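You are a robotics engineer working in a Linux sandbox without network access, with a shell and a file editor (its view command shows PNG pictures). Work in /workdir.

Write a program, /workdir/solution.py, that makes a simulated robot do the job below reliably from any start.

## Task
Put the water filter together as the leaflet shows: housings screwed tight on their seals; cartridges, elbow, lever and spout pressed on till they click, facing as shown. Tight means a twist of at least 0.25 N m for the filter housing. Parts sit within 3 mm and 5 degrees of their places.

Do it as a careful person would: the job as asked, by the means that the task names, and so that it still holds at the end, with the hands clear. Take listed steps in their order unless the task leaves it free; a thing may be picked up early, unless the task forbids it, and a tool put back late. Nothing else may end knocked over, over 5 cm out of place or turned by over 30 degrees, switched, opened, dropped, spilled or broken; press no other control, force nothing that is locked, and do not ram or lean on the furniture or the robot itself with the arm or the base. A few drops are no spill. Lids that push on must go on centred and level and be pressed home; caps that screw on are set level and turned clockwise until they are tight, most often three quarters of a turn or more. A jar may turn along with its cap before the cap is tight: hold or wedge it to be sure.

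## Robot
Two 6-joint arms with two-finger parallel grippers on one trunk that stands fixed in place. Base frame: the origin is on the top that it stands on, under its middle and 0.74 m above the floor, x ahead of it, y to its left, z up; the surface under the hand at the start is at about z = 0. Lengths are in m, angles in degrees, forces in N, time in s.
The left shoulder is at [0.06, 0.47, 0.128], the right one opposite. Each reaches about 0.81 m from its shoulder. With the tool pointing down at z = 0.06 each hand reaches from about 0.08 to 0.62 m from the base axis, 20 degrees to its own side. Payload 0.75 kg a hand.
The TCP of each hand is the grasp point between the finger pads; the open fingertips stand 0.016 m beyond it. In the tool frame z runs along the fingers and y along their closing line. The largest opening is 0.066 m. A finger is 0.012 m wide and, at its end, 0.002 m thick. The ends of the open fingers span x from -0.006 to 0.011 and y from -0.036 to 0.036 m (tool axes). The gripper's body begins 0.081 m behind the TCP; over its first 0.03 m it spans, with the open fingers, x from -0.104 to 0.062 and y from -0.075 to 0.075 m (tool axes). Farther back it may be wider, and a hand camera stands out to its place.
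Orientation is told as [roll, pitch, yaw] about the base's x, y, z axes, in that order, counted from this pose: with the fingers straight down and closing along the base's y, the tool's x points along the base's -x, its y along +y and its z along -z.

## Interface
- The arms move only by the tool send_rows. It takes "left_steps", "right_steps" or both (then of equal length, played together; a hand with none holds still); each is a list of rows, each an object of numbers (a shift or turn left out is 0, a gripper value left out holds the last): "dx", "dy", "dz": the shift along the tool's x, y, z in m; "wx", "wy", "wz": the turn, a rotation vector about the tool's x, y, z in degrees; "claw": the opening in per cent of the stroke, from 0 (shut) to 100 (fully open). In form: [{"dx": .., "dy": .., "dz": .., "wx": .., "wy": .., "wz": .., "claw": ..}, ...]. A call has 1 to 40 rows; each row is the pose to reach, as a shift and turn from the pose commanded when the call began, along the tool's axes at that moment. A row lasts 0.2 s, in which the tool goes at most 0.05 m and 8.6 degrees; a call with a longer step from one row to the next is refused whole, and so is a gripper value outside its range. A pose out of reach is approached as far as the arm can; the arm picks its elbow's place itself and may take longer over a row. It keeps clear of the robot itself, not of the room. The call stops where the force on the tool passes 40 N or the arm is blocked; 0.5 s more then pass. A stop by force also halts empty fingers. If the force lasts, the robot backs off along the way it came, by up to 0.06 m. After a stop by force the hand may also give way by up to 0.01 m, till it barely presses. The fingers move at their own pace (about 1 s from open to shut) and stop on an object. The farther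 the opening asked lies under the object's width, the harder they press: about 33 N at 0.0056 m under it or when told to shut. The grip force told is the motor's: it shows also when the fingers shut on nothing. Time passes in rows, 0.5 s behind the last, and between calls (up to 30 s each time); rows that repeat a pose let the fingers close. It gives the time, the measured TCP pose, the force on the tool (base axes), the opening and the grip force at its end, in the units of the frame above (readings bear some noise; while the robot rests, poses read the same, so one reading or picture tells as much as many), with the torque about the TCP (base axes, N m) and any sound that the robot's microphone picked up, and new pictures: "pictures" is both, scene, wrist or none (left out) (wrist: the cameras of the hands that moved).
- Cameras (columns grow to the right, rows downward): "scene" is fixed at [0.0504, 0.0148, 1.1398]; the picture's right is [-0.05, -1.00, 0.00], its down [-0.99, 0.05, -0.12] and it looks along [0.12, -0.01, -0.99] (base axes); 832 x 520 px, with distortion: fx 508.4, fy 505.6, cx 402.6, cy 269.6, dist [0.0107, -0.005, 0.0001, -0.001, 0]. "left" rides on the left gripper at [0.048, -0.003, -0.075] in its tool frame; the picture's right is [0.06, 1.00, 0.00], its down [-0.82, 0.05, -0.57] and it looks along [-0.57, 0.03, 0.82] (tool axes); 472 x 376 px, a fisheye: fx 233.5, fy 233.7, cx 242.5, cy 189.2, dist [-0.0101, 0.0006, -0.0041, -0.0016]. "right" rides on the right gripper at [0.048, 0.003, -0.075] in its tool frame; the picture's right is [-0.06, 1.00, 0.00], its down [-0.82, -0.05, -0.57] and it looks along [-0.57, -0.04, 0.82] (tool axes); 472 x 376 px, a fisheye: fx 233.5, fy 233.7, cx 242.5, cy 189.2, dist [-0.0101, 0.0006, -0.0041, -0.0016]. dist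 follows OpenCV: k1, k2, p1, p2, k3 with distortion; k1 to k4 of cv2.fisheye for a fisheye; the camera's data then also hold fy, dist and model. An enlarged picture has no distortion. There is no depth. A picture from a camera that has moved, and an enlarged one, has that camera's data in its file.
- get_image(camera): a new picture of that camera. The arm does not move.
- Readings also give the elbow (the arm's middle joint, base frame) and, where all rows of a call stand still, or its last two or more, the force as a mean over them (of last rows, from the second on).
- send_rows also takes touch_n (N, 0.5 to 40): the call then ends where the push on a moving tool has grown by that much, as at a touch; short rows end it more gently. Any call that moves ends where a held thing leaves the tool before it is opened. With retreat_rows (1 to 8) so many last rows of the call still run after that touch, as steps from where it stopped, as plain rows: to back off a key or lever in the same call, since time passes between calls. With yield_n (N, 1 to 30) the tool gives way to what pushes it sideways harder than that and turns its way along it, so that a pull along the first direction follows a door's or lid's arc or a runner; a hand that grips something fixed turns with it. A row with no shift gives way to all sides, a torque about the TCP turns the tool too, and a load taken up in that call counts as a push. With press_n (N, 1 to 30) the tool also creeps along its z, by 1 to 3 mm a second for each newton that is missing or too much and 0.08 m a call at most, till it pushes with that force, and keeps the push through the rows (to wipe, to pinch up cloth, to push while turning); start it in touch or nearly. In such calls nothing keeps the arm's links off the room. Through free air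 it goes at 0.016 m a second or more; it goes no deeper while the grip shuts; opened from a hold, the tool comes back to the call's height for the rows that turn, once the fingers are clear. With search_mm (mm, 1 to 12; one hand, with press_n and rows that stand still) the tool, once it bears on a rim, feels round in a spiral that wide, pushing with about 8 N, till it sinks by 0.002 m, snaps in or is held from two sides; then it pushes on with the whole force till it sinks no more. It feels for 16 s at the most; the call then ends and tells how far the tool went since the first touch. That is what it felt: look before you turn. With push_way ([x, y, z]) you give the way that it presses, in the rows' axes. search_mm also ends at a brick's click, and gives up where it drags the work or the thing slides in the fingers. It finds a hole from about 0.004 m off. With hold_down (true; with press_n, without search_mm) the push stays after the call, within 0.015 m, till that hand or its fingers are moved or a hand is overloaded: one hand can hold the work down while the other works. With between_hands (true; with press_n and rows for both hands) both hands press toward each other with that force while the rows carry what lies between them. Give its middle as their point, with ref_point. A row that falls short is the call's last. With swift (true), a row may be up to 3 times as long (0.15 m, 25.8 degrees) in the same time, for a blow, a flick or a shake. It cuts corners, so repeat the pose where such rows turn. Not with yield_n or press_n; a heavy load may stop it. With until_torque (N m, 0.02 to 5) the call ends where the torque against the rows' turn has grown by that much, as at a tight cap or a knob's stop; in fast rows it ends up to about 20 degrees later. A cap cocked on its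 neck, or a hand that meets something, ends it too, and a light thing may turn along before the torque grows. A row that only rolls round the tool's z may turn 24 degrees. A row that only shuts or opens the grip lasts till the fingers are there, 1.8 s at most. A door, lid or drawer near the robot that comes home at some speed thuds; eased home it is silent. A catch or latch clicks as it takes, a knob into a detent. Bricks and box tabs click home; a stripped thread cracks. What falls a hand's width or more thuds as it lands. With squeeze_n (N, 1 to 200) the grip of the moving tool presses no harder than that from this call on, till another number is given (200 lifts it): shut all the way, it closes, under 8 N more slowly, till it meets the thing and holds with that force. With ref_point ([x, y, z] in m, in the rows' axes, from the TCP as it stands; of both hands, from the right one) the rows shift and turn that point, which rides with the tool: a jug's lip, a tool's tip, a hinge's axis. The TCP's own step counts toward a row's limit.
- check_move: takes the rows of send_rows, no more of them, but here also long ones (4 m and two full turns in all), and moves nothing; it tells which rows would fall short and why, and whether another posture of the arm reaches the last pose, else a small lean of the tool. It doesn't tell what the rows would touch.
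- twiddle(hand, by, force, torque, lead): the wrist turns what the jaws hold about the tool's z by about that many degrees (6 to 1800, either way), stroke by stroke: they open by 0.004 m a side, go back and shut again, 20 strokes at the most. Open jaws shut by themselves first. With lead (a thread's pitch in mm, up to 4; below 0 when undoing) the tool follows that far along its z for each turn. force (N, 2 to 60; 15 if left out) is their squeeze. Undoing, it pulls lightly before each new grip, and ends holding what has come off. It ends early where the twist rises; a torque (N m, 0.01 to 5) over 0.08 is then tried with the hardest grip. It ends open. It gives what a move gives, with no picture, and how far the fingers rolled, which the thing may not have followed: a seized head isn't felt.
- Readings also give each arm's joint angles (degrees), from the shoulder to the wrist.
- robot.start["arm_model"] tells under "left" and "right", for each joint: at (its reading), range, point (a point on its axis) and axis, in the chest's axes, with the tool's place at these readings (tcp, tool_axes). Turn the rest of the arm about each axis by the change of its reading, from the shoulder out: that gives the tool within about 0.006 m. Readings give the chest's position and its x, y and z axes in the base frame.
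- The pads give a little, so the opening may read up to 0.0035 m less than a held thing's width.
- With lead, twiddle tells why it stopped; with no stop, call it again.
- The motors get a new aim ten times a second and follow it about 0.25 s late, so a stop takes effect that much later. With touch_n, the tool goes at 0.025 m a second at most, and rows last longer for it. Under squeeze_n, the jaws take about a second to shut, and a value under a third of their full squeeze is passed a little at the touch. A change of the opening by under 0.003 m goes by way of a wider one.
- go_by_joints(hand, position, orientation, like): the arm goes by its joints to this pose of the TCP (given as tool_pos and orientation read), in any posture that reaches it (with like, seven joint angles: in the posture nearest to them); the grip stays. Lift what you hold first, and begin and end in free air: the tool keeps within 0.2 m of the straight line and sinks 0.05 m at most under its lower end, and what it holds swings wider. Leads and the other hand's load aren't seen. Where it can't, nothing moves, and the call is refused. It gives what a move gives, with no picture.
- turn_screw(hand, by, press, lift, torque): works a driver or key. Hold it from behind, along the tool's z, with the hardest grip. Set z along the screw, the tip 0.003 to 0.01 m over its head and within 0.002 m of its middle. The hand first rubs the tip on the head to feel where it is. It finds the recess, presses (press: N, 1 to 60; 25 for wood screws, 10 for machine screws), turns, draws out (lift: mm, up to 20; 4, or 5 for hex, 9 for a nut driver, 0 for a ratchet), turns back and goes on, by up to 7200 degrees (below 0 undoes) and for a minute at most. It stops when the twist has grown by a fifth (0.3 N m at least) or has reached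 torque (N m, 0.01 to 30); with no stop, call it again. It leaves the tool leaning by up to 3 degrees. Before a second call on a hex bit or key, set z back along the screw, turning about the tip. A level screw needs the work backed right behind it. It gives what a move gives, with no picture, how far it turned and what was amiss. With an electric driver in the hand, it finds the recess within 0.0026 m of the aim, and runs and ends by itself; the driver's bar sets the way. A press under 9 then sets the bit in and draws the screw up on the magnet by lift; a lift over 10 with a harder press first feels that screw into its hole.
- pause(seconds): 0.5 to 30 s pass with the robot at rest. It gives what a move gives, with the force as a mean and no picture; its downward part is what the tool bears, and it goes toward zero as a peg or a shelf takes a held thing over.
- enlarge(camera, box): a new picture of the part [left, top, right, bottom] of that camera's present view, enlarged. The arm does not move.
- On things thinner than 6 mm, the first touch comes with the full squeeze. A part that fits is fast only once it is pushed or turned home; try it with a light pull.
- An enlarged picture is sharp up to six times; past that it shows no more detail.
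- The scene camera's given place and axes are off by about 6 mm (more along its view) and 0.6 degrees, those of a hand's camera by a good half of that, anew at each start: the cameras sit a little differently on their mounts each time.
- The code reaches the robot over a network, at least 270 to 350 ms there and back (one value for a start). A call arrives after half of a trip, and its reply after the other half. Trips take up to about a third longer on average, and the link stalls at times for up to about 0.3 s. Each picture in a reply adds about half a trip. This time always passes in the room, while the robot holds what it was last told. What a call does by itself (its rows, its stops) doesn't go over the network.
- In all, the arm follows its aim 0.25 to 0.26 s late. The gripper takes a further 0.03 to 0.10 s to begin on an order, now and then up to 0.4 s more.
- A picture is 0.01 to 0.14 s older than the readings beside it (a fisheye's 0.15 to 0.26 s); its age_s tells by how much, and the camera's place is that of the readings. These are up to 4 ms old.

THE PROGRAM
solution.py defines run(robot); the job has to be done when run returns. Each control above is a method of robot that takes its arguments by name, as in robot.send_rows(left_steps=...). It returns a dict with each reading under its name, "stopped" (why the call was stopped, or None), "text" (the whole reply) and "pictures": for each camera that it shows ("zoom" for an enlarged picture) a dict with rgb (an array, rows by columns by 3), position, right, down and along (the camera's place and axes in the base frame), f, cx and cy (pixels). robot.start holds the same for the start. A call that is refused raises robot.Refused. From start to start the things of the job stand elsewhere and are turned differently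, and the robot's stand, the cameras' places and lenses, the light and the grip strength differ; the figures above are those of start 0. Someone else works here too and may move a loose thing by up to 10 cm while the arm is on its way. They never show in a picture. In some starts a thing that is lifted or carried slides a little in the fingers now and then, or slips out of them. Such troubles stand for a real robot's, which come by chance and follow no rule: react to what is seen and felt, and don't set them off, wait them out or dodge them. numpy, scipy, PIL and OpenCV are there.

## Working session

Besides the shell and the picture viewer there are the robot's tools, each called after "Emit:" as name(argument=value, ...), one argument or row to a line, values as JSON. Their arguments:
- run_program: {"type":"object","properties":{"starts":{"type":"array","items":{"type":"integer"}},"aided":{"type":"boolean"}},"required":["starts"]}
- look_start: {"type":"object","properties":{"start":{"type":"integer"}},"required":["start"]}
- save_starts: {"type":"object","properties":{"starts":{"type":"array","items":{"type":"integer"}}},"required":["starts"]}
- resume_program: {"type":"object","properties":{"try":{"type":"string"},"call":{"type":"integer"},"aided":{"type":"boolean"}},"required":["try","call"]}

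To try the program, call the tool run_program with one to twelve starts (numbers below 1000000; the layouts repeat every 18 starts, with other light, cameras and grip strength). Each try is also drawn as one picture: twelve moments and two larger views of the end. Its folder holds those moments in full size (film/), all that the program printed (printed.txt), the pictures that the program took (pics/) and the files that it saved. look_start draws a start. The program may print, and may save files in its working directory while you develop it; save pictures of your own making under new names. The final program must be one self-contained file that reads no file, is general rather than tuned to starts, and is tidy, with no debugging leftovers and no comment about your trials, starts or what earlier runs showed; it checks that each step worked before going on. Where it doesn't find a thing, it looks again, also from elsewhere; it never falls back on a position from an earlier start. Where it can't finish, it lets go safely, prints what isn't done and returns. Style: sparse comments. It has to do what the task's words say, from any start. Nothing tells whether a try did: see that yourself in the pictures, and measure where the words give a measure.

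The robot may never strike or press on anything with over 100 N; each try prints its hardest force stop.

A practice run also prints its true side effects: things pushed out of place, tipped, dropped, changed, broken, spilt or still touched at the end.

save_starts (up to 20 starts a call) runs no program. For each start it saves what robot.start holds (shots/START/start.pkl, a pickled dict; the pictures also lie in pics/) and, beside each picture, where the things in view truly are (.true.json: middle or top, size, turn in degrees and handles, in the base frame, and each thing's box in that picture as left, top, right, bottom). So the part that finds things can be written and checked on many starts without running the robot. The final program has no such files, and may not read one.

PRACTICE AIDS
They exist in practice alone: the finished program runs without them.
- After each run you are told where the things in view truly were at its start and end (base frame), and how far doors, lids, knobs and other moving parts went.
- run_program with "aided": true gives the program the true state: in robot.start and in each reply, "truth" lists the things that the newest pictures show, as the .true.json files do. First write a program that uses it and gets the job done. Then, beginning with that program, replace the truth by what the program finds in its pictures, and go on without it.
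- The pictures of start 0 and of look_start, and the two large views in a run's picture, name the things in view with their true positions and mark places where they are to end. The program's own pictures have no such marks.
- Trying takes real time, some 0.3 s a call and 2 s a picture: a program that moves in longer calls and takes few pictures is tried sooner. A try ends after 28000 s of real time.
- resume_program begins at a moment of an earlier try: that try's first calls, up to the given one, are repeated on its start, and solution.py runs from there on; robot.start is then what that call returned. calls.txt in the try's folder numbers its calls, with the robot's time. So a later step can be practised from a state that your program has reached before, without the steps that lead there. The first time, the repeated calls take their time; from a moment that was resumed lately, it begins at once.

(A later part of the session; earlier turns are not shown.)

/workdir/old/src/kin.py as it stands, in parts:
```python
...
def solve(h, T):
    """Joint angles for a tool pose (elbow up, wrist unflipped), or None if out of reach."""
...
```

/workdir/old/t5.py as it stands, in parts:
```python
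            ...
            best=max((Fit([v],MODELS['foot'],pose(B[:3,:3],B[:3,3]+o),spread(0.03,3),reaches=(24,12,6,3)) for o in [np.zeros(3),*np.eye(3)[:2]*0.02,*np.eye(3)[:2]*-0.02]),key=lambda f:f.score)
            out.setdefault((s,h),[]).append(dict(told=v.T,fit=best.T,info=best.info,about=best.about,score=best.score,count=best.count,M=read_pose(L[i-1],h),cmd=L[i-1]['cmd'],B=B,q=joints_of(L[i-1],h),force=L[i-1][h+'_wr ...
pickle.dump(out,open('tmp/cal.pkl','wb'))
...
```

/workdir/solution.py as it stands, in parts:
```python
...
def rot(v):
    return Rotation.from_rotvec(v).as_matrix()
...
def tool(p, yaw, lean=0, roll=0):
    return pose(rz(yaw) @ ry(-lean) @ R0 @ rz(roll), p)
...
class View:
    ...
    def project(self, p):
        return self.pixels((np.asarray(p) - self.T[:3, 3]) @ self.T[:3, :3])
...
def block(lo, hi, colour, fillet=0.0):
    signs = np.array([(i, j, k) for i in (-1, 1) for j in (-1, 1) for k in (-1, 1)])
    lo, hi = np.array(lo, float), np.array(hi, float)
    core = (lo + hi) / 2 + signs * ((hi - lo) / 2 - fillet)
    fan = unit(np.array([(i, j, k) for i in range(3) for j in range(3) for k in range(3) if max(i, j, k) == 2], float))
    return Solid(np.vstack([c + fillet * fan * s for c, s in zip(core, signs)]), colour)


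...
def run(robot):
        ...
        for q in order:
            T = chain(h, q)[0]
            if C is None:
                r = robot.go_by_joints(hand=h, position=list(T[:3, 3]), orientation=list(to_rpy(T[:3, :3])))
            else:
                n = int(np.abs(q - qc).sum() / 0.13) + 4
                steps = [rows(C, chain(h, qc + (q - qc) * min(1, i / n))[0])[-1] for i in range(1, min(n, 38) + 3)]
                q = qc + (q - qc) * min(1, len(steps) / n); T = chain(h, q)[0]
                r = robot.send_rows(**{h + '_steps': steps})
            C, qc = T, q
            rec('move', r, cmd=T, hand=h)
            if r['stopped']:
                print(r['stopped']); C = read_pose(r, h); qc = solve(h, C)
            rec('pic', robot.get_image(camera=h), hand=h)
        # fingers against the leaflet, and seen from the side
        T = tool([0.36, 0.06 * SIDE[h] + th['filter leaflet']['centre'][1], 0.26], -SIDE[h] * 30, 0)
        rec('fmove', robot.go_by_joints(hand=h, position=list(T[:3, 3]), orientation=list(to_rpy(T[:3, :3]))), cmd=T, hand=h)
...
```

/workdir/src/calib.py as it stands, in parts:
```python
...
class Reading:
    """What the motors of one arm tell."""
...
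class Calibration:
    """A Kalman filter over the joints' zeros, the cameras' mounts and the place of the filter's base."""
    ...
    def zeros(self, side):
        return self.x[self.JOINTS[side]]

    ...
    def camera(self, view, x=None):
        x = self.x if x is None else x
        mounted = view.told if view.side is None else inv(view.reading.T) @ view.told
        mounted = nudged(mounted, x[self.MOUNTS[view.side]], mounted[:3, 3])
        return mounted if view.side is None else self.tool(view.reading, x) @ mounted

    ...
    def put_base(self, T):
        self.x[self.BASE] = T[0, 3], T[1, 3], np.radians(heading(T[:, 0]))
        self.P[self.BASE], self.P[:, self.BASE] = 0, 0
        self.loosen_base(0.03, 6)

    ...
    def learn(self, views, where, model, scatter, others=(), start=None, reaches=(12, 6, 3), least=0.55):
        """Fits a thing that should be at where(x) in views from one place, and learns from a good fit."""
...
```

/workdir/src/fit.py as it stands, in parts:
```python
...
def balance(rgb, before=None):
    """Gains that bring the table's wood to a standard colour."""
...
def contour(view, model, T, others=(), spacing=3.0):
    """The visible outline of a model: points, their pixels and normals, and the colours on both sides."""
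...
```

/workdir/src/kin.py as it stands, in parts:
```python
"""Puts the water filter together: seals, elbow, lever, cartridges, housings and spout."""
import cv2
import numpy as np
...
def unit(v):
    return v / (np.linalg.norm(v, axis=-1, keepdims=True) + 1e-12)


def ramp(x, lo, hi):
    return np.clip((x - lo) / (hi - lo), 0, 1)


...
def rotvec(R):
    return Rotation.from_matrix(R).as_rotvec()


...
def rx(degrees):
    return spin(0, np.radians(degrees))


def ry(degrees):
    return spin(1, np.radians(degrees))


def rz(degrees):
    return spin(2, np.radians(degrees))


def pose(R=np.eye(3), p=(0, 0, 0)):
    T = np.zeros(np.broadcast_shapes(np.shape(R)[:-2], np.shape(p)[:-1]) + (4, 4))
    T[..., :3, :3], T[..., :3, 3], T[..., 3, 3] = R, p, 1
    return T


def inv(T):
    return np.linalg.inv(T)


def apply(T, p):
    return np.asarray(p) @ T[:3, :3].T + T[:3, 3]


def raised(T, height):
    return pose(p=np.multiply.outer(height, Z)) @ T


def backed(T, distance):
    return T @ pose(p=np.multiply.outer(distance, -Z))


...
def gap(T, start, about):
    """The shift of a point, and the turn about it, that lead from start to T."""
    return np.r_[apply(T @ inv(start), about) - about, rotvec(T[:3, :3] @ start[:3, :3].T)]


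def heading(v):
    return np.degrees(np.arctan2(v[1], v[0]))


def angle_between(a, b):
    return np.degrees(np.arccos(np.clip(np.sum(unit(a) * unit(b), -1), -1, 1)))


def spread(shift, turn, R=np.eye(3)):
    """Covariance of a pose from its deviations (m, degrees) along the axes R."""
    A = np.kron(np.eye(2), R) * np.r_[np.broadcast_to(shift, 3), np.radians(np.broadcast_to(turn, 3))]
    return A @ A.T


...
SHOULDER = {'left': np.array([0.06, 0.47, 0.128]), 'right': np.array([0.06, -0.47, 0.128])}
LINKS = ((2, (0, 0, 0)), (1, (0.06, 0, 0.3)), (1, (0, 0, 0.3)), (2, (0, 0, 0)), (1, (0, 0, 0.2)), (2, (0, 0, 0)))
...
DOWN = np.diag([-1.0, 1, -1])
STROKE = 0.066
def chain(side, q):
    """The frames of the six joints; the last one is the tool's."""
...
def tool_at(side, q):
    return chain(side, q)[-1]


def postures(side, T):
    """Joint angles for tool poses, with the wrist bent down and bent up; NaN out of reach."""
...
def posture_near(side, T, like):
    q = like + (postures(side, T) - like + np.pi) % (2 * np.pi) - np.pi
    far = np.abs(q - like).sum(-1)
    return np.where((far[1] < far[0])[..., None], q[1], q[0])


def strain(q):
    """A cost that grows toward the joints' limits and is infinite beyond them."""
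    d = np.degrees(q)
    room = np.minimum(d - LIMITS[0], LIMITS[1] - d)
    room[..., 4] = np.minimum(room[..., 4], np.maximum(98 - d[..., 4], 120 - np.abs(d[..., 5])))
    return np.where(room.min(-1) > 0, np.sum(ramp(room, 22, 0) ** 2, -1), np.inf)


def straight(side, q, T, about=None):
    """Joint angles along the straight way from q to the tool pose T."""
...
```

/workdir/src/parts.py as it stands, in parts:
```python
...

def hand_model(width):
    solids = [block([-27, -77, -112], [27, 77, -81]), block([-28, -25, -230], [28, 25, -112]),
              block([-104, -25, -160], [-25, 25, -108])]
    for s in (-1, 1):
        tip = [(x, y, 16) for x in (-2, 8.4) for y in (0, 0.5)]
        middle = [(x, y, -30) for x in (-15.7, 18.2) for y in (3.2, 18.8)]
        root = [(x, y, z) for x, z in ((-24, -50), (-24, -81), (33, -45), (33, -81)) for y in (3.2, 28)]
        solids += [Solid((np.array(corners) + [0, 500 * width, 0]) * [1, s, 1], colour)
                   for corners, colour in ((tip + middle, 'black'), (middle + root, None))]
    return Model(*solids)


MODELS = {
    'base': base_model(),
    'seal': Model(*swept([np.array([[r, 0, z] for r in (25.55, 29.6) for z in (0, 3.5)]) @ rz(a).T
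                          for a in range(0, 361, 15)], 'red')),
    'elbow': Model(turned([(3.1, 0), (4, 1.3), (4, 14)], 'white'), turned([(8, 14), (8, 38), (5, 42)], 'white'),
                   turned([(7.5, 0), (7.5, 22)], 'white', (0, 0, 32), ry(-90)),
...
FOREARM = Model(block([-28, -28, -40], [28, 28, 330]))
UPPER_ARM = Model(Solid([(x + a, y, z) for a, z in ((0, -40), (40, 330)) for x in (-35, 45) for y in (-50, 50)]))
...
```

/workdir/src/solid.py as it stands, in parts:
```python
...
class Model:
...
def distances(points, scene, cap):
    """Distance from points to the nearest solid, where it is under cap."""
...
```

```bash
cd /workdir
cat > src/arm.py <<'E'


# ---- Moving an arm

class Trouble(Exception):
    """A step did not go as it should."""


def hand_balls(width):
    """Spheres (x, y, z, radius) that hold the gripper, in the tool's frame."""
    balls = [(x, y, -97, 24) for x in (-11, 11) for y in (-63, -32, 0, 32, 63)] + [(54, 0, -82, 24)]
    balls += [(0, 0, z, 38) for z in (-130, -165, -200)] + [(x, 0, -134, 38) for x in (-50, -82)]
    for s in (-1, 1):
        balls += [(x, s * (500 * width + 16), z, 15) for x in (-11, 4, 20) for z in (-46, -66)]
        for z in (14.5, 11, 6, 0, -8, -18, -29):
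            t = (16 - z) / 46
            r = max(1.5, 0.6 + 8.4 * t)
            balls += [(x, s * (500 * width + 0.7 + 10.5 * t), z, r)
                      for x in np.linspace(-2 - 13.7 * t + 0.7 * r, 8.4 + 9.8 * t - 0.7 * r, 3)]
    return np.array(balls) / 1000


def skin_balls(model, T):
    """Small spheres all over a model."""
    p = np.vstack([s.a + t * (s.b - s.a) for s in model.solids for t in np.linspace(0, 1, 12)])
    p = p[np.unique(np.floor(p / (0.25 * model.radius)), axis=0, return_index=True)[1]]
    return np.c_[apply(T, p), np.full(len(p), 0.002)]


ARM_BALLS = {1: np.array([(0.2 * z, 0, z, 0.05) for z in (0.18, 0.24, 0.3)]),
             2: np.array([(0, 0, z, 0.038) for z in np.arange(0.05, 0.27, 0.045)])}


def clearance(side, q, balls, scene, cap=0.03):
    """The least distance, up to cap, from the arm at each posture to the scene."""
    frames, parts = chain(side, q.reshape(-1, 6)), {**ARM_BALLS, 5: balls}
    centres = np.concatenate([b[:, :3] @ np.swapaxes(frames[k][:, :3, :3], 1, 2) + frames[k][:, None, :3, 3]
                              for k, b in parts.items()], 1)
    radii = np.tile(np.concatenate([b[:, 3] for b in parts.values()]), len(centres))
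    free = distances(centres.reshape(-1, 3), scene, radii + cap) - radii
    return free.reshape(centres.shape[:2]).min(1).reshape(q.shape[:-1])


def between(a, b):
    return np.linspace(a, b, int(np.abs((b - a) * [1, 1, 1, 0.4, 0.5, 0.3]).sum() / 0.035) + 2)


def route(side, start, goal, balls, scene):
    """Joint angles along a short way with room to spare, found on a lazily checked roadmap."""
    rng, ends = np.random.default_rng(0), tool_at(side, np.array([start, goal]))
    least = np.minimum(clearance(side, np.array([start, goal]), balls, scene) - 0.003, 0.006)
    for count in (30, 160):
        mixed = start + rng.uniform(0, 1, (count, 1)) * (goal - start)
        T = pose(p=rng.uniform([-0.15, -0.12, 0], [0.08, 0.12, 0.22], (count, 3))) @ tool_at(side, mixed)
        lifts = [posture_near(side, pose(p=h * (Z + inward * unit(SHOULDER[side] - E[:3, 3]))) @ E, q)
                 for q, E in zip((start, goal), ends) for h in (0.04, 0.09, 0.16) for inward in (0, 0.7)]
        tucked = mixed[::3] * [1, 0, 0, 1, 1, 1] + rng.uniform([0, -0.7, 1, 0, 0, 0], [0, 0, 1.6, 0, 0, 0], mixed[::3].shape)
        nodes = np.vstack([lifts, posture_near(side, T, mixed), tucked])
        nodes = nodes[np.isfinite(strain(nodes))]
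        nodes = np.vstack([start, goal, nodes[clearance(side, nodes, balls, scene) > 0.015]])
        cost = np.linalg.norm((nodes[:, None] - nodes) * [1, 1, 1, 0.5, 0.6, 0.4], axis=2) + 0.08
        checked = np.zeros(cost.shape, bool)
        for _ in range(4 * count):
            total, before = dijkstra(cost, indices=1, return_predecessors=True)
            if total[0] > 100:
                break
            order = [0]
            while order[-1] != 1:
                order.append(before[order[-1]])
            legs = list(zip(order, order[1:]))
            if all(checked[leg] for leg in legs):
                return np.vstack([between(nodes[i], nodes[j]) for i, j in legs])
            for i, j in legs:
                if not checked[i, j]:
                    way = between(nodes[i], nodes[j])
                    free = clearance(side, way, balls, scene)
                    need = min(least[0] if 0 in (i, j) else 1, least[1] if 1 in (i, j) else 1, 0.006)
                    blocked = free.min() < need or np.isinf(strain(way[2:])).any()
                    cost[i, j] = cost[j, i] = cost[i, j] + 0.5 * np.sum(ramp(free, 0.03, 0) ** 2) + 1000 * blocked
                    checked[i, j] = checked[j, i] = True
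    raise Trouble('the %s arm has no free way' % side)


class Arm:
    """Moves one arm in true coordinates, allowing for its joints' zeros, sag and friction."""

    def __init__(self, world, side):
        self.world, self.side = world, side
        self.held, self.grip = None, None
        self.rubbing = np.zeros(6)

    @property
    def reading(self):
        return self.world.readings[self.side]

    @property
    def q(self):
        return self.reading.q + self.world.calibration.zeros(self.side)

    @property
    def T(self):
        return tool_at(self.side, self.q)

    def balls(self):
        hand = hand_balls(self.reading.width)
        return np.vstack([hand, skin_balls(self.held.model, self.grip)]) if self.held else hand

    def body(self):
        frames = chain(self.side, self.q)
        return [(hand_model(round(self.reading.width, 4)), frames[5]), (FOREARM, frames[2]), (UPPER_ARM, frames[1])]

    def sag_and_friction(self, q):
        reach = np.linalg.norm((chain(self.side, q)[4][..., :3, 3] - SHOULDER[self.side])[..., :2], axis=-1)[..., None]
        return (np.radians([0.04, 0.05, -0.3, 0, 0, 0] + reach * [0, -2.9, 0, 0, 0, 0]),
                np.radians([0.18, 0.5, 0.38, 0.18, 0.19, 0.2] + reach * [0, 1, 0, 0, 0, 0]))

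    def send(self, rows, **options):
        reply = self.world.call('send_rows', **{self.side + '_steps': rows}, **options)
        if reply['stopped'] or 'press_n' in options:
            sag, friction = self.sag_and_friction(self.q)
            self.rubbing = np.clip(-sag / friction, -1, 1)
        return reply

    def follow(self, path, speed=1.0, **options):
        path, rubbing = np.vstack([self.q, path]), [self.rubbing]
        for step in np.diff(path, axis=0):
            rubbing.append(np.where(np.abs(step) > 2e-4, np.sign(step), rubbing[-1]))
        sag, friction = self.sag_and_friction(path)
        aims = path - self.world.calibration.zeros(self.side) + sag + friction * rubbing
        aims = np.vstack([between(a, b) for a, b in zip(aims, aims[1:])])
        T = tool_at(self.side, aims)
        D = inv(T[:-1]) @ T[1:]
        effort = np.max([np.linalg.norm(D[:, :3, 3], axis=1) / 0.035, np.linalg.norm(rotvec(D[:, :3, :3]), axis=1) / 0.125,
                         np.abs(np.diff(aims, axis=0)).max(1) / 0.16], 0) / speed
        done, self.rubbing = np.r_[0, np.cumsum(effort + 1e-9)], rubbing[-1]
        parts = np.linspace(0, done[-1], int(done[-1] / 37) + 2)
        for begin, end in zip(parts, parts[1:]):
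            count = int(end - begin + min(3, 2 + end - begin))
            pace = np.minimum(3, np.minimum(np.arange(count) + 1, count - np.arange(count)))
            at = begin + (end - begin) * np.r_[0, np.cumsum(pace)] / pace.sum()
            T = tool_at(self.side, np.stack([np.interp(at, done, joint) for joint in aims.T], 1))
            rows = [dict(zip(('dx', 'dy', 'dz', 'wx', 'wy', 'wz'), np.r_[D[:3, 3], np.degrees(rotvec(D[:3, :3]))].tolist()))
                    for D in inv(T[0]) @ T[1:]]
            reply = self.send(rows, **options)
            if reply['stopped']:
                break
        return reply

    def run_free(self, path, speed=1.0):
        if np.isnan(path).any():
            raise Trouble('out of the %s arm\'s reach' % self.side)
        stopped = self.follow(path, speed)['stopped']
        if stopped:
            raise Trouble('the %s arm was stopped: %s' % (self.side, stopped))

    def slide(self, T, speed=0.5):
        self.run_free(straight(self.side, self.q, T), speed)

    def travel(self, q):
        self.run_free(route(self.side, self.q, q, self.balls(), self.world.obstacles(self)), 0.7 if self.held else 1.0)

    def trim(self, T, about=None, within=0.0006, tries=4):
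        """Corrects the last millimetres, with the joints that follow best; tells what is left."""
        about = T[:3, 3] if about is None else about
        weight = np.array([1, 1, 0.6, 0.06, 0.06, 0.06])
        for left in range(tries, -1, -1):
            miss = weight * gap(self.T, T, about)
            if np.linalg.norm(miss) < within or not left:
                return np.linalg.norm(miss)
            frames = np.array(chain(self.side, self.q))
            axes = np.array([F[:3, axis] for F, (axis, _) in zip(frames, LINKS)])
            J = weight[:, None] * np.c_[np.cross(axes, about - frames[:, :3, 3]), axes].T
            step = -np.linalg.solve(J.T @ J + 1e-5 * np.eye(6), J.T @ miss)
            stiff = np.where(step * self.rubbing < 0, [0.02, 0.1, 0.05, 0.01, 0.01, 0.005], 0.005)
            self.run_free([self.q - np.linalg.solve(J.T @ J + np.diag(stiff ** 2), J.T @ miss)], 0.5)

    def claw(self, width, **options):
        return self.send([{'claw': float(np.clip(100 * width / STROKE, 0, 100))}], **options)
E
sed -i 's/^def hand_model(width):/@lru_cache(8)\ndef hand_model(width):/' src/parts.py
sed -i 's/^import cv2$/from functools import lru_cache\n\nimport cv2/' src/kin.py
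cat > src/grasp.py <<'E'


# ---- Grasps

class Grasps:
    """Tool poses in a part's frame. Those in one row differ only by a turn that the part's shape hides."""

    def __init__(self, kind, opening, sets):
        self.kind, self.opening, rows = kind, opening / 1000, []
        for point, depth, width, azimuths, leans, cost in sets:
            for lean in leans:
                G = pose(rz(np.array(azimuths)) @ ry(-lean) @ DOWN, np.array(point) / 1000) @ pose(p=(-0.0025, 0, -depth / 1000))
                rows += [(g, np.array(point) / 1000, width / 1000, cost + (lean / 60) ** 2 + 0.3 * (lean < 0))
                         for g in ([G] if kind in ROUND else G[:, None])]
        self.G, self.point, self.width, self.cost = (np.array(column) for column in zip(*rows))


ROUND = ('seal', 'sediment', 'carbon', 'housing')
AROUND, LEANS = range(0, 360, 15), (-75, -60, -45, -30, -15, 0, 12, 24, 36, 48, 60, 75, 88)
CARTRIDGE = [((0, 0, 82), 4, 38, AROUND, LEANS, 0), ((0, 0, 60), 0, 38, AROUND, (-45, 36, 48, 60, 75, 88), 0.2)]
GRASPS = {grasps.kind: grasps for grasps in (
    Grasps('seal', 66, [((0, 0, 1.75), 11.5, 59, AROUND, (-20, 0, 12, 24, 36), 0)]),
    Grasps('elbow', 56, [((-9, 0, 32), 9, 34, (90, 270), (-60, -45, -30, 0, 20, 30, 38, 45, 52, 60, 70), 0)]),
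    Grasps('lever', 44, [((0, 0, 14), 8, 22, [a for a in AROUND if abs(a % 180 - 90) < 50], LEANS[2:-2], 0)]),
    Grasps('sediment', 60, CARTRIDGE),
    Grasps('carbon', 60, CARTRIDGE),
    Grasps('housing', 66, [((0, 0, 138), 10, 39.4, AROUND, LEANS[2:-2], 0),
                           ((0, 0, 102), 0, 56, AROUND, (-45, 24, 36, 48, 60, 75, 88), 0.5)]),
    Grasps('spout', 40, [((0, 0, 112), 6, 10, AROUND, LEANS, 0.2), ((0, 0, 75), 6, 10, AROUND, LEANS[8:], 0)]),
)}
STAND_OFF = 0.075


def reach_costs(side, T, grasps, rise):
    """For a part at T: each grasp's strain, and its postures (at the part, risen, half risen, backed off)."""
    at = T @ grasps.G
    way = np.stack([at, raised(at, rise), raised(at, rise / 2), backed(at, STAND_OFF), backed(at, STAND_OFF / 2)], -3)
    q = postures(side, way)
    swing = np.abs(q - q[..., :1, :]).max((-1, -2))
    cost = strain(q).max(-1) + 2 * ramp(np.abs(q[..., 4]).min(-1), 0.5, 0) ** 2 + ramp(swing, 0.5, 1.2) ** 2
    cost = np.where((swing < 1.2) & (at[..., 2, 2] < 0.05), cost, np.inf)
    return cost.min(0), np.where((cost[1] < cost[0])[..., None, None], q[1], q[0])


def grasp_costs(side, T, grasps, rise, scene):
    """The same with the room around the hand, for the grasps that close level."""
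    cost, q = reach_costs(side, T, grasps, rise)
    cost[np.abs((T @ grasps.G)[..., 2, 1]) > 0.3] = np.inf
    balls, part = hand_balls(grasps.opening), [(MODELS[grasps.kind], T)]
    tips = balls[:, 3] < 0.004
    for stops, spheres, things, wanted in (([0], balls[~tips], scene, 0.015), ([0], balls[tips], scene, 0.002),
                                           ([1, 2, 3, 4], balls, scene, 0.015), ([0, 4], balls, part, 0.002)):
        open_ = np.isfinite(cost)
        if open_.any():
            free = clearance(side, q[open_][:, stops], spheres, things, wanted).min(1)
            cost[open_] += np.where(free > 0, 1.5 * ramp(free, wanted, 0) ** 2, np.inf)
    return cost, q
E
cat > dev.py <<'E'
import json, pickle, glob, sys, os, time
ALL = 'kin cam solid parts fit calib arm grasp find world job'
for f in os.environ.get('MODS', ALL).split():
    if os.path.exists(f'/workdir/src/{f}.py'): exec(compile(open(f'/workdir/src/{f}.py').read(), f'/workdir/src/{f}.py', 'exec'))
exec(open('/workdir/src/devlib.py').read())
def shot(i): return pickle.load(open(f'/workdir/shots/{i}/start.pkl', 'rb'))
def truth(i):
    th = {}
    for c in ['scene', 'left', 'right']:
        for t in json.load(open(f'/workdir/shots/{i}/pics/000_{c}.true.json'))['things']:
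            th[(t['name'], tuple(t['centre']))] = t
    return list(th.values())
def load_log(d):
    out = []
    with open(f'/workdir/runs/{d}/log.pkl', 'rb') as f:
        while True:
            try: out.append(pickle.load(f))
            except Exception: return out
def load_pic(d, p):
    return dict(p, rgb=cv2.imread(f'/workdir/runs/{d}/' + p['file'])[..., ::-1].copy())
def grid(ims, n, size=None):
    if size: ims = [fitto(i, *size) for i in ims]
    H = max(i.shape[0] for i in ims); W = max(i.shape[1] for i in ims)
    ims = [np.pad(i, ((0, H - i.shape[0]), (0, W - i.shape[1]), (0, 0))) for i in ims]
    while len(ims) % n: ims.append(np.zeros_like(ims[0]))
    return np.vstack([np.hstack(ims[k:k + n]) for k in range(0, len(ims), n)])
def save(im, n='a'): cv2.imwrite(f'/workdir/tmp/{n}.png', np.ascontiguousarray(im[..., ::-1]))
np.set_printoptions(precision=4, suppress=True, linewidth=170)
def fitto(im, w, h):
    s = min(w / im.shape[1], h / im.shape[0])
    return cv2.resize(im, None, fx=s, fy=s, interpolation=cv2.INTER_AREA if s < 1 else cv2.INTER_CUBIC)
E
cat > src/devlib.py <<'E'
import pickle, time, os, sys
KIND = {'water filter foot': 'base', 'filter seal': 'seal', 'inlet elbow': 'elbow', 'flow lever': 'lever', 'sediment cartridge': 'sediment', 'carbon cartridge': 'carbon', 'filter housing': 'housing', 'filter spout': 'spout', 'grey cartridge tray': 'seal tray', 'grey housing tray': 'spout tray', 'filter leaflet': 'leaflet'}
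def overlay(view, items, scale=1, crop=None, col=(0, 255, 0), others=()):
    im = cv2.resize(view.rgb, None, fx=scale, fy=scale, interpolation=cv2.INTER_CUBIC)
    allp = [np.zeros((0, 2))]
    for k, (model, T) in enumerate(items):
        p, uv, n, a, b = contour(view, model, T, [it for j, it in enumerate(items) if j != k] + view.blockers + list(others), 4)
        allp.append(uv)
        for u in uv:
            cv2.circle(im, tuple(np.round(((u + 0.5) * scale - 0.5) * 8).astype(int)), 5, col, -1, cv2.LINE_AA, 3)
    if crop is not None:
        uv = np.vstack(allp)
        if len(uv):
            lo = np.maximum(0, (uv.min(0) - crop) * scale).astype(int); hi = ((uv.max(0) + crop) * scale).astype(int)
            im = im[lo[1]:hi[1], lo[0]:hi[0]]
    return im
def true_pose(t, flip=0):
    kind = KIND[t['name']]; c = np.array(t['centre'])
    if kind in ('base', 'seal tray', 'spout tray', 'leaflet'): return pose(rz(t['yaw'] + (0 if kind == 'base' else 0)), [c[0], c[1], 0])
    R = rz(t['yaw'])
    if t['tilt'] > 30: R = R @ rx(-t['tilt'] if flip else t['tilt'])
    return pose(R, c - R @ MODELS[kind].middle)
def mm(v): return np.round(np.asarray(v) * 1000, 1).tolist()
def dg(v): return np.round(np.degrees(v), 1).tolist()
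def pg(g): return '%s %s' % (mm(g[:3]), dg(g[3:]))
class Recorder:
    def __init__(self, robot):
        self.robot, self.start, self.Refused, self.n, self.truth = robot, robot.start, robot.Refused, 0, {}
        self.f = open('log.pkl', 'wb'); self.log = open('dev.txt', 'w'); self.keep('start', {}, robot.start)
    def say(self, *a):
        print('[%d %.0fs]' % (self.n - 1, self.t), *a, file=self.log, flush=True)
    def keep(self, name, args, r):
        d = {k: v for k, v in r.items() if k not in ('pictures', 'arm_model')}; d['pics'] = {}
        self.t = r.get('t', getattr(self, 't', 0))
        for c, p in (r.get('pictures') or {}).items():
            n = 'p%04d_%s.png' % (self.n, c); cv2.imwrite(n, p['rgb'][..., ::-1], [cv2.IMWRITE_PNG_COMPRESSION, 1])
            d['pics'][c] = dict({k: v for k, v in p.items() if k != 'rgb'}, file=n)
        if r.get('pictures') and r.get('truth'): self.seen = r['truth']
        d.update(call=name, args=args, cpu=time.process_time()); pickle.dump(d, self.f); self.f.flush(); self.n += 1; self.last = r
        if name in ('send_rows', 'twiddle', 'go_by_joints'):
            extra = [l for l in r['text'].split('\n') if not l.startswith(('t:', 'left_', 'right_', 'chest', 'left joints', 'right joints', 'truth', 'picture')) and l.strip()]
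            if extra: self.say(name, {k: v for k, v in args.items() if 'steps' not in k}, ' | '.join(extra)[:420])
    def __getattr__(self, name):
        def call(**args):
            r = getattr(self.robot, name)(**args); self.keep(name, args, r); return r
        return call
E
python - <<'E'
from dev import *
for i in (0,3,5):
    for t in truth(i):
        if KIND[t['name']] in ('elbow','lever','spout','seal tray','leaflet'): print(i,{k:v for k,v in t.items() if k not in('box',)}, MODELS[KIND[t['name']]].middle)
print({k:g.G.shape for k,g in GRASPS.items()}, len(hand_balls(.06)), [len(skin_balls(m,np.eye(4))) for m in MODELS.values()])
E
```

```text
0 {'name': 'inlet elbow', 'centre': [0.322, 0.174, 0.008], 'size': [0.034, 0.016, 0.042], 'yaw': -122.0, 'tilt': 90, 'foot_top_z': [-0.001, 0.016]} [-0.009  0.     0.021]
0 {'name': 'flow lever', 'centre': [0.161, -0.283, 0.013], 'size': [0.022, 0.051, 0.023], 'yaw': 96.0, 'tilt': 4, 'foot_top_z': [0.0, 0.027]} [ 0.     -0.0145  0.0115]
0 {'name': 'filter spout', 'centre': [0.38, -0.274, 0.088], 'size': [0.021, 0.076, 0.165], 'yaw': -99.0, 'tilt': 2, 'foot_top_z': [0.004, 0.171]} [ 0.     -0.0273  0.0825]
0 {'name': 'grey cartridge tray', 'centre': [0.34, 0.36, 0.01], 'size': [0.27, 0.27, 0.02], 'yaw': -88.0, 'tilt': 0, 'foot_top_z': [0.0, 0.02]} [ 0.   -0.    0.01]
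0 {'name': 'filter leaflet', 'centre': [0.625, 0.06, 0.133], 'size': [0.42, 0.193, 0.265], 'yaw': -90.0, 'tilt': 0, 'foot_top_z': [0.0, 0.265]} [ 0.     -0.0033  0.1325]
3 {'name': 'inlet elbow', 'centre': [0.478, 0.006, 0.008], 'size': [0.034, 0.016, 0.042], 'yaw': -83.0, 'tilt': 90, 'foot_top_z': [-0.001, 0.016]} [-0.009  0.     0.021]
3 {'name': 'flow lever', 'centre': [0.18, -0.128, 0.012], 'size': [0.022, 0.051, 0.023], 'yaw': 95.0, 'tilt': 0, 'foot_top_z': [0.0, 0.023]} [ 0.     -0.0145  0.0115]
3 {'name': 'filter spout', 'centre': [0.409, -0.385, 0.088], 'size': [0.021, 0.076, 0.165], 'yaw': -81.0, 'tilt': 2, 'foot_top_z': [0.004, 0.171]} [ 0.     -0.0273  0.0825]
3 {'name': 'grey cartridge tray', 'centre': [0.357, 0.28, 0.01], 'size': [0.27, 0.27, 0.02], 'yaw': -90.0, 'tilt': 0, 'foot_top_z': [0.0, 0.02]} [ 0.   -0.    0.01]
3 {'name': 'filter leaflet', 'centre': [0.625, -0.04, 0.133], 'size': [0.42, 0.193, 0.265], 'yaw': -90.0, 'tilt': 0, 'foot_top_z': [0.0, 0.265]} [ 0.     -0.0033  0.1325]
5 {'name': 'inlet elbow', 'centre': [0.377, 0.036, 0.008], 'size': [0.034, 0.016, 0.042], 'yaw': 48.0, 'tilt': 90, 'foot_top_z': [-0.001, 0.016]} [-0.009  0.     0.021]
5 {'name': 'flow lever', 'centre': [0.231, -0.117, 0.012], 'size': [0.022, 0.051, 0.023], 'yaw': 146.0, 'tilt': 0, 'foot_top_z': [0.0, 0.023]} [ 0.     -0.0145  0.0115]
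5 {'name': 'filter spout', 'centre': [0.333, -0.308, 0.088], 'size': [0.021, 0.076, 0.165], 'yaw': -90.0, 'tilt': 2, 'foot_top_z': [0.004, 0.171]} [ 0.     -0.0273  0.0825]
5 {'name': 'filter leaflet', 'centre': [0.575, 0.01, 0.133], 'size': [0.42, 0.193, 0.265], 'yaw': -90.0, 'tilt': 0, 'foot_top_z': [0.0, 0.265]} [ 0.     -0.0033  0.1325]
5 {'name': 'grey cartridge tray', 'centre': [0.295, 0.325, 0.01], 'size': [0.27, 0.27, 0.02], 'yaw': -90.0, 'tilt': 0, 'foot_top_z': [0.0, 0.02]} [ 0.   -0.    0.01]
{'seal': (5, 24, 4, 4), 'elbow': (22, 1, 4, 4), 'lever': (126, 1, 4, 4), 'sediment': (19, 24, 4, 4), 'carbon': (19, 24, 4, 4), 'housing': (16, 24, 4, 4), 'spout': (432, 1, 4, 4)} 70 [60, 36, 102, 72, 72, 72, 80, 40, 30, 22, 24]
```

```bash
cd /workdir
cat > src/world.py <<'E'


# ---- The world as the robot knows it

class Thing:
    def __init__(self, kind, T):
        self.kind, self.model, self.T, self.seat = kind, MODELS[kind], T, None

    @property
    def middle(self):
        return apply(self.T, self.model.middle)


class World:
    def __init__(self, robot):
        self.robot, self.calibration = robot, Calibration()
        self.readings = {side: Reading(side, robot.start) for side in SHOULDER}
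        self.arms = {side: Arm(self, side) for side in SHOULDER}
        self.things, self.gains, self.rng = [], {}, np.random.default_rng(0)
        self.enclose(0.7, 0.58)

    def enclose(self, back, left):
        self.room = Model(block([-600, -1200, -300], [1200, 1200, 0]), block([1000 * back, -1200, 0], [1300, 1200, 1200]),
                          block([-600, 1000 * left, 0], [1200, 1300, 1200]))

    def call(self, name, **arguments):
        reply = getattr(self.robot, name)(**arguments)
        for side in SHOULDER:
            if side + '_tool_pos' in reply:
                self.readings[side] = Reading(side, reply)
        return reply

    def other(self, arm):
        return next(other for other in self.arms.values() if other is not arm)

    def scenery(self, *without):
        base = self.calibration.base()
        for thing in self.things:
            if thing.kind == 'base' or thing.seat is not None:
                thing.T = base if thing.seat is None else base @ thing.seat
        for arm in self.arms.values():
            if arm.held:
                arm.held.T = arm.T @ arm.grip
        return [(thing.model, thing.T) for thing in self.things if thing not in without]

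    def fixed(self, *without):
        return [(self.room, pose()), (ROBOT_STAND, pose()), *self.scenery(*without)]

    def obstacles(self, arm, *without):
        return self.fixed(arm.held, *without) + self.other(arm).body()

    def view(self, picture, side):
        view = View(picture, self.gains[side], side, self.readings.get(side))
        view.T = self.calibration.camera(view)
        for arm in self.arms.values():
            view.blockers += arm.body()[:1] if arm.side == side else arm.body()
        return view

    def look(self, side):
        picture, = self.call('get_image', camera=side or 'scene')['pictures'].values()
        self.gains[side] = balance(picture['rgb'], self.gains.get(side))
        return self.view(picture, side)

    def zoom(self, view, points, margin=12):
        uv, size = view.project(points), np.array(view.rgb.shape[1::-1])
        lo, hi = np.clip(uv.min(0) - margin, 0, size - 40), np.clip(uv.max(0) + margin, 40, size)
        short = np.maximum(0, size / 6 - (hi - lo)) / 2
        box = np.r_[np.maximum(lo - short, 0), np.minimum(hi + short, size)].astype(int).tolist()
        return self.view(self.call('enlarge', camera=view.side or 'scene', box=box)['pictures']['zoom'], view.side)

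    def viewpoints(self, arm, target, distance, lean, count=400):
        """Postures with room around them that have a point ahead of the fingers, and their strains."""
        R = rz(self.rng.uniform(0, 360, count)) @ ry(self.rng.uniform(*lean, count)) @ DOWN @ rz(self.rng.uniform(0, 360, count))
        q = postures(arm.side, backed(pose(R, target), self.rng.uniform(*distance, count)))[0]
        q = q[(strain(q) < 1) & (q[:, 4] > 0.3)]
        q = q[clearance(arm.side, q, hand_balls(STROKE), self.obstacles(arm), 0.04) > 0.035] if len(q) else q
        return q, strain(q)

    def sight_base(self, views, **options):
        base = next(thing for thing in self.things if thing.kind == 'base')
        scatter = spread(0.0005, 0.2)
        return self.calibration.learn(views, self.calibration.base, base.model, scatter, self.scenery(base), **options)

    def sight_fingers(self, view):
        blockers, view.blockers = view.blockers, []
        fit = self.calibration.learn([view], lambda x: self.calibration.tool(view.reading, x), blockers[0][0] if view.side == 'left' else blockers[-1][0],
                                     spread(0.0007, 0.2), reaches=(16, 8, 4))
        view.blockers = blockers
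        return fit
E
cat > src/exp.py <<'E'


def seeds(world, R):
    for t in R.seen:
        kind = KIND[t['name']]; T = true_pose(t)
        same = [th for th in world.things if th.kind == kind and (kind not in ('seal', 'housing') or np.linalg.norm(th.middle - t['centre']) < 0.05)]
        if not same:
            world.things.append(Thing(kind, T))
            if kind == 'base': world.calibration.put_base(T); world.calibration.P[30:, 30:] = np.diag([0.01, 0.01, 0.02]) ** 2
            if kind == 'leaflet': world.enclose(0.72, T[1, 3] + 0.665)

def truth_of(R, thing):
    ts = [t for t in R.seen if KIND[t['name']] == thing.kind]
    if not ts: return 'not seen'
    t = min(ts, key=lambda t: np.linalg.norm(thing.middle - t['centre']))
    return 'est-true %s yaw %.1f/%.0f tilt %.1f/%d' % (mm(thing.middle - t['centre']), heading(thing.T[:, 0]), t['yaw'], angle_between(thing.T[:3, 2], Z), t['tilt'])

def park(world, arm):
    q, cost = world.viewpoints(arm, apply(world.calibration.base(), [0, 0, 0.08]), (0.33, 0.46), (35, 60), 3000)
    T = tool_at(arm.side, q)
    cost += 6 * ramp(np.linalg.norm(T[:, :2, 3] - SHOULDER[arm.side][:2], axis=1), 0.15, 0.6) + 0.3 * np.abs(q[:, [3, 5]]).sum(1)
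    arm.travel(q[np.argmin(cost)])

def setup(world, R):
    R.seen = R.start['truth']; seeds(world, R)
    cal = world.calibration
    for arm in world.arms.values(): park(world, arm)
    world.look(None); seeds(world, R)
    for arm in world.arms.values():
        been = []
        for k in range(4):
            if k:
                q, cost = world.viewpoints(arm, apply(cal.base(), [0, 0, 0.03]), (0.17, 0.26), (0, 40))
                cost += 2 * ramp(np.linalg.norm(q[:, None] - np.array(been), axis=2).min(1), 2, 0) + 0.3 * np.linalg.norm(q - arm.q, axis=1)
                arm.travel(q[np.argmin(cost)])
            been.append(arm.q)
            v = world.look(arm.side); seeds(world, R)
            ff = world.sight_fingers(v) if k in (1, 2) else None
            f = world.sight_base([v], reaches=(40, 20, 10, 5, 3) if k < 2 else (20, 10, 5, 3))
            R.say('cal', arm.side, f.good, round(f.score, 2), f.count, ff and (ff.good, round(ff.score, 2)), dg(cal.zeros(arm.side)), mm(cal.x[cal.MOUNTS[arm.side]][:3]))
        park(world, arm)
    R.say('base', truth_of(R, next(t for t in world.things if t.kind == 'base')))

SEATS = {'seal0': pose(p=(-0.05, 0.03, 0.032)), 'seal1': pose(p=(0.05, 0.03, 0.032)), 'elbow': pose(p=(-0.072, -0.047, 0.034)), 'lever': pose(p=(0.072, -0.047, 0.038)),
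         'sediment': pose(p=(-0.05, 0.03, 0.048)), 'carbon': pose(p=(0.05, 0.03, 0.048)), 'housing0': pose(p=(-0.05, 0.03, 0.038)), 'housing1': pose(p=(0.05, 0.03, 0.038)), 'spout': pose(p=(0, -0.047, 0.034))}
ENTRY = {'seal': 0.016, 'elbow': 0.014, 'lever': 0.012, 'sediment': 0.012, 'carbon': 0.012, 'housing': 0.11, 'spout': 0.014}

def plan(world, thing, goal, sides=('left', 'right')):
    grasps, best = GRASPS[thing.kind], (np.inf,)
    for side in sides:
        scene = world.obstacles(world.arms[side], thing)
        c0, q0 = grasp_costs(side, thing.T, grasps, 0.04, scene)
        c1, q1 = grasp_costs(side, goal, grasps, ENTRY[thing.kind] + 0.02, scene)
        c = c0[:, :, None] + c1[:, None] + grasps.cost[:, None, None] + 0.1 * np.linalg.norm(q0[:, :, None, 0] - q1[:, None, :, 0], axis=-1)
        k, i, j = np.unravel_index(np.argmin(np.nan_to_num(c, nan=np.inf, posinf=np.inf)), c.shape)
        if c[k, i, j] < best[0]: best = (c[k, i, j], side, k, i, j, q0[k, i], q1[k, j])
    return best

def refit(world, R, arm, thing):
    v = world.look(arm.side); z = world.zoom(v, apply(thing.T, thing.model.corners), 25)
    starts = [thing.T] + ([true_pose(t, 1) for t in R.seen if t['name'] == 'inlet elbow'] if thing.kind == 'elbow' else [])
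    fits = [Fit([z], thing.model, T, spread([0.01, 0.01, 0.0015], [2, 2, 8]), world.scenery(thing), reaches=(30, 15, 8, 4)) for T in starts]
    f = max(fits, key=lambda f: f.score); thing.T = f.T
    R.say('refit', thing.kind, round(f.score, 2), f.count, truth_of(R, thing))
    cv2.imwrite('o%04d_refit.png' % R.n, overlay(z, [(thing.model, thing.T)], others=world.scenery(thing))[..., ::-1])

def in_hand(world, R, arm, point):
    thing = arm.held
    own = world.look(arm.side); b0 = world.sight_base([own])
    far = world.look(world.other(arm).side)
    world.scenery()
    z = world.zoom(far, np.vstack([apply(thing.T, thing.model.corners), apply(world.calibration.base(), MODELS['base'].corners)]), 5)
    b1 = world.sight_base([z]); own.T = world.calibration.camera(own); others = world.scenery(thing)
    doubt = spread([0.003, 0.0012, 0.003], [2, 5, 5], arm.T[:3, :3]); old = thing.T
    for name, vs in (('own', [own]), ('far', [z]), ('both', [own, z])):
        f = Fit(vs, thing.model, old, doubt, others, reaches=(16, 8, 4, 3), pivot=point); thing.T = f.T
        R.say('  in hand', name, round(f.score, 2), f.count, pg(gap(f.T, old, old[:3, 3])), truth_of(R, thing))
    R.say('  base fits', b0.good, round(b0.score, 2), b0.count, b1.good, round(b1.score, 2), b1.count)
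    arm.grip = inv(arm.T) @ f.T
    items = [(thing.model, thing.T), (MODELS['base'], world.calibration.base())]
    cv2.imwrite('o%04d_own.png' % R.n, overlay(own, items)[..., ::-1]); cv2.imwrite('o%04d_far.png' % R.n, overlay(z, items)[..., ::-1])

def trim(R, arm, T, about=None):
    e0 = gap(arm.T, T, T[:3, 3] if about is None else about); n = R.n
    arm.trim(T, about)
    R.say('  trim', pg(e0), '->', pg(gap(arm.T, T, T[:3, 3] if about is None else about)), R.n - n)

def bring(world, R, name, hover=0.004):
    kind = name.rstrip('01'); goal = world.calibration.base() @ SEATS[name]; grasps = GRASPS[kind]
    if kind == 'elbow':
        thing = next(t for t in world.things if t.kind == kind); arm = min(world.arms.values(), key=lambda a: np.linalg.norm(SHOULDER[a.side] - thing.middle))
        q, cost = world.viewpoints(arm, thing.middle, (0.1, 0.16), (0, 30)); arm.travel(q[np.argmin(cost)]); refit(world, R, arm, thing); park(world, arm)
    (cost, side, k, i, j, q0, q1), thing = min([(plan(world, t, goal), t) for t in world.things if t.kind == kind and t.seat is None], key=lambda p: p[0][0])
    arm = world.arms[side]; R.say('PLAN', name, side, round(cost, 2), 'lean %.0f %.0f' % tuple(angle_between(tool_at(side, q[0])[:3, 2], -Z) for q in (q0, q1)), dg(q0[0]), dg(q1[0]))
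    if getattr(world.other(arm), 'busy', False): park(world, world.other(arm)); world.other(arm).busy = False
    arm.busy = True
    arm.claw(0.066); arm.travel(q0[3]); refit(world, R, arm, thing)
    G = grasps.G[k, i]
    if kind in ROUND: G = min(grasps.G[k], key=lambda G: np.linalg.norm(gap(thing.T @ G, arm.T, thing.middle)[3:]))
    T = thing.T @ G
    arm.claw(grasps.opening); arm.slide(backed(T, 0.035)); trim(R, arm, backed(T, 0.035)); arm.slide(T, 0.3); trim(R, arm, T)
    r = arm.claw(0); R.say('  width', mm(arm.reading.width), r[side + '_grasp_force'], pg(gap(arm.T, T, T[:3, 3])))
    arm.held, arm.grip = thing, inv(arm.T) @ thing.T
    arm.grip[1, 3] -= apply(arm.grip, grasps.point[k])[1]
    arm.slide(raised(arm.T, 0.04), 0.4); arm.travel(q1[1])
    T = arm.T @ arm.grip
    seat = SEATS[name] @ pose(rz(heading((inv(goal) @ T)[:, 0]))) if kind in ROUND else SEATS[name]
    in_hand(world, R, arm, grasps.point[k])
    T = raised(world.calibration.base() @ seat, ENTRY[kind] + 0.012)
    arm.slide(T @ inv(arm.grip), 0.3); trim(R, arm, T @ inv(arm.grip), T[:3, 3])
    T = raised(world.calibration.base() @ seat, ENTRY[kind] + hover)
    arm.slide(T @ inv(arm.grip), 0.2); trim(R, arm, T @ inv(arm.grip), T[:3, 3])
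    arm.target = seat
    return arm

def state(world, R, arm, tag, look=True):
    goal = world.calibration.base() @ arm.target; r = R.last
    force = r.get(arm.side + '_wrist_force'), r.get(arm.side + '_wrist_torque')
    if look: world.look(world.other(arm).side)
    world.scenery()
    T = arm.T @ arm.grip
    R.say('  ' + tag, 'off seat', pg(gap(T, goal, goal[:3, 3])), force, 'w', mm(arm.reading.width), truth_of(R, arm.held) if look and arm.held else '')

def let_go(world, R, arm):
    thing = arm.held; thing.seat, arm.held = arm.target, None
    arm.claw(GRASPS[thing.kind].opening); arm.slide(backed(arm.T, STAND_OFF), 0.4)
    v = world.look(arm.side); world.scenery()
    R.say('  released', truth_of(R, thing), '| base', truth_of(R, next(t for t in world.things if t.kind == 'base')))

def down(arm): return (arm.T[:3, :3].T @ -Z).tolist()

def run(robot):
    R = Recorder(robot); world = World(R)
    try:
        experiment(world, R)
    except Exception:
        import traceback; R.say(traceback.format_exc()); print(traceback.format_exc()[-600:])
    print('cpu', time.process_time(), 'calls', R.n)
E
cat > src/exp1.py <<'E'

def experiment(world, R):
    setup(world, R)
    for name in ('seal0', 'seal1', 'elbow', 'lever', 'sediment', 'carbon', 'housing0'):
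        arm = bring(world, R, name); state(world, R, arm, 'hover')
        goal = world.calibration.base() @ arm.target
        if name.startswith('seal'):
            arm.follow(straight(arm.side, arm.q, raised(goal, 0.004) @ inv(arm.grip)), 0.1, touch_n=8); state(world, R, arm, 'lowered')
        elif name.startswith('housing'):
            T = raised(goal, 0.016) @ inv(arm.grip); arm.slide(T, 0.3); trim(R, arm, T, goal[:3, 3]); state(world, R, arm, 'lowered')
            arm.send([{}] * 10, press_n=5, push_way=down(arm)); state(world, R, arm, 'press 5')
            break
        else:
            for n in (3, 6, 10, 15, 22, 30):
                r = arm.send([{}] * 10, press_n=n, push_way=down(arm)); state(world, R, arm, 'press %d' % n)
                if 'click' in r['text']: break
        let_go(world, R, arm)
E
cat > build.sh <<'E'
#!/bin/bash
# usage: build.sh extra modules
cd /workdir/src; out=/workdir/solution.py; : > $out
for m in kin cam solid parts fit calib arm grasp find world "$@"; do [ -f $m.py ] && cat $m.py >> $out; done
python -m py_compile $out && wc -l $out
E
chmod +x build.sh
cat > src/fake.py <<'E'
class FakeRobot:
    """kinematic stand-in: no pictures"""
    class Refused(Exception): pass
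    def __init__(self, i):
        self.start = shot(i); self.start['truth'] = truth(i)
        self.q = {s: Reading(s, self.start).q for s in SHOULDER}; self.w = {s: 0.066 for s in SHOULDER}; self.t = 0; self.rows = 0
    def reply(self):
        r = dict(stopped=None, text='', t=self.t)
        for s in SHOULDER:
            T = tool_at(s, self.q[s]); r[s + '_tool_pos'] = T[:3, 3]; r[s + '_orientation'] = Rotation.from_matrix(T[:3, :3] @ DOWN).as_euler('xyz', degrees=True)
            r[s + '_joint angles'] = np.insert(np.degrees(self.q[s]) * ([-1, 1, 1, -1, 1, -1] if s == 'left' else 1), 2, 0); r[s + '_gripper_width'] = self.w[s]; r[s + '_grasp_force'] = 0
        return r
    def send_rows(self, **a):
        for s in SHOULDER:
            rows = a.get(s + '_steps')
            if not rows: continue
            assert 0 < len(rows) <= 40, len(rows)
            T0 = last = tool_at(s, self.q[s]); self.t += 0.85 + 0.2 * len(rows)
            for r in rows:
                T = T0 @ pose(rot(np.radians([r.get(k, 0) for k in ('wx', 'wy', 'wz')])), [r.get(k, 0) for k in ('dx', 'dy', 'dz')])
                g = gap(T, last, last[:3, 3]); assert np.linalg.norm(g[:3]) < 0.05 and np.linalg.norm(g[3:]) < 0.15, g
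                q = posture_near(s, T, self.q[s]); last = T
                if not np.isnan(q).any(): self.q[s] = q
                if 'claw' in r: self.w[s] = r['claw'] * 0.00066
        return self.reply()
E
cat > t1.py <<'E'
import os; os.environ['MODS']='kin cam solid parts fit calib arm grasp world exp fake'
from dev import *
os.chdir('tmp')
for i in range(18):
    t0=time.process_time()
    R=Recorder(FakeRobot(i)); w=World(R); R.seen=R.start['truth']; seeds(w,R)
    try:
        for a in w.arms.values(): park(w,a)
    except Exception as e: print(i,'park',e)
    out=[]
    for name in SEATS:
        kind=name.rstrip('01'); ts=[t for t in w.things if t.kind==kind and t.seat is None]
        if not ts: out.append('missing'); continue
        p,th=min([(plan(w,t,w.calibration.base()@SEATS[name]),t) for t in ts],key=lambda p:p[0][0]); th.seat=SEATS[name]
        out.append('%s:--'%name[:3] if len(p)<2 else '%s:%s%.1f/%d,%d'%(name[:3],p[1][0],p[0],*[round(angle_between(tool_at(p[1],q[0])[:3,2],-Z)) for q in p[5:]]))
    print(i,' '.join(out),'cpu %.1f'%(time.process_time()-t0))
print([np.round(a.T[:3,3],2) for a in w.arms.values()])
E
OMP_NUM_THREADS=1 python t1.py
```

```text
0 sea:-- sea:-- elb:-- lev:r1.5/24,24 sed:l0.1/12,12 car:l0.1/0,0 hou:r0.2/24,24 hou:r0.6/36,36 spo:r1.9/15,15 cpu 2.1
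1 park the right arm has no free way
1 sea:-- sea:-- elb:-- lev:r0.2/12,12 sed:l0.1/0,0 car:l0.4/36,36 hou:l1.2/60,60 hou:r1.1/48,48 spo:r0.5/24,24 cpu 4.7
2 sea:-- sea:-- elb:-- lev:l0.2/12,12 sed:l0.1/0,0 car:l0.1/0,0 hou:r0.8/48,48 hou:r1.6/48,48 spo:r0.5/24,24 cpu 2.0
3 sea:-- sea:-- elb:-- lev:r0.3/0,0 sed:l0.2/12,12 car:l0.7/36,36 hou:r0.4/36,36 hou:r0.3/24,24 spo:r0.4/12,12 cpu 2.0
4 sea:-- sea:-- elb:-- lev:r0.5/0,0 sed:l0.1/12,12 car:r0.1/12,12 hou:r0.5/36,36 hou:r0.3/24,24 spo:r0.4/12,12 cpu 2.1
5 sea:-- sea:-- elb:-- lev:r0.2/0,0 sed:l0.1/0,0 car:l0.2/12,12 hou:l0.5/36,36 hou:r0.4/24,24 spo:r0.6/24,24 cpu 2.0
6 sea:-- sea:-- elb:-- lev:r0.1/0,0 sed:r0.2/24,24 car:r0.1/12,12 hou:l0.7/48,48 hou:r0.4/24,24 spo:r0.4/12,12 cpu 1.8
7 sea:-- sea:-- elb:-- lev:r0.1/0,0 sed:l0.9/30,30 car:l0.1/12,12 hou:r0.1/12,12 hou:r0.2/12,12 spo:r0.7/0,0 cpu 2.4
8 sea:-- sea:-- elb:-- lev:r1.9/36,36 sed:l0.1/0,0 car:l0.1/0,0 hou:r0.5/36,36 hou:r2.9/60,60 spo:r0.9/36,36 cpu 1.9
9 sea:-- sea:-- elb:-- lev:r0.6/24,24 sed:l0.2/12,12 car:l0.1/0,0 hou:r0.2/12,12 hou:r0.5/36,36 spo:r1.2/15,15 cpu 2.1
10 sea:-- sea:-- elb:-- lev:l0.2/12,12 sed:l0.1/0,0 car:-- hou:l0.5/36,36 hou:l1.9/60,60 spo:r0.8/36,36 cpu 1.6
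11 sea:-- sea:-- elb:-- lev:l0.3/0,0 sed:l0.2/24,24 car:l0.0/0,0 hou:l1.1/60,60 hou:r1.1/48,48 spo:-- cpu 1.9
12 sea:-- sea:-- elb:-- lev:r0.2/0,0 sed:l0.2/12,12 car:l0.5/36,36 hou:r0.2/24,24 hou:r0.1/12,12 spo:r0.4/0,0 cpu 1.9
13 sea:-- sea:-- elb:-- lev:r0.3/0,0 sed:l0.1/12,12 car:-- hou:l0.2/24,24 hou:r0.5/36,36 spo:r0.7/36,36 cpu 1.9
14 sea:-- sea:-- elb:-- lev:r0.3/12,12 sed:l0.1/0,0 car:l0.1/12,12 hou:r0.5/36,36 hou:r0.3/24,24 spo:r0.4/12,12 cpu 2.2
15 sea:-- sea:-- elb:-- lev:r0.3/24,24 sed:l0.2/0,0 car:l0.1/0,0 hou:l0.5/36,36 hou:r0.4/36,36 spo:r2.2/30,30 cpu 2.0
16 sea:-- sea:-- elb:-- lev:r0.4/12,12 sed:l0.1/0,0 car:r0.2/24,24 hou:r0.3/24,24 hou:r0.6/36,36 spo:r0.4/12,12 cpu 2.2
17 sea:-- sea:-- elb:l3.4/46,60 lev:r0.2/0,0 sed:l0.2/0,0 car:r0.1/12,12 hou:l0.2/24,24 hou:r0.2/12,12 spo:r0.3/0,0 cpu 2.1
[array([0.14, 0.3 , 0.34]), array([ 0.12, -0.29,  0.42])]
```

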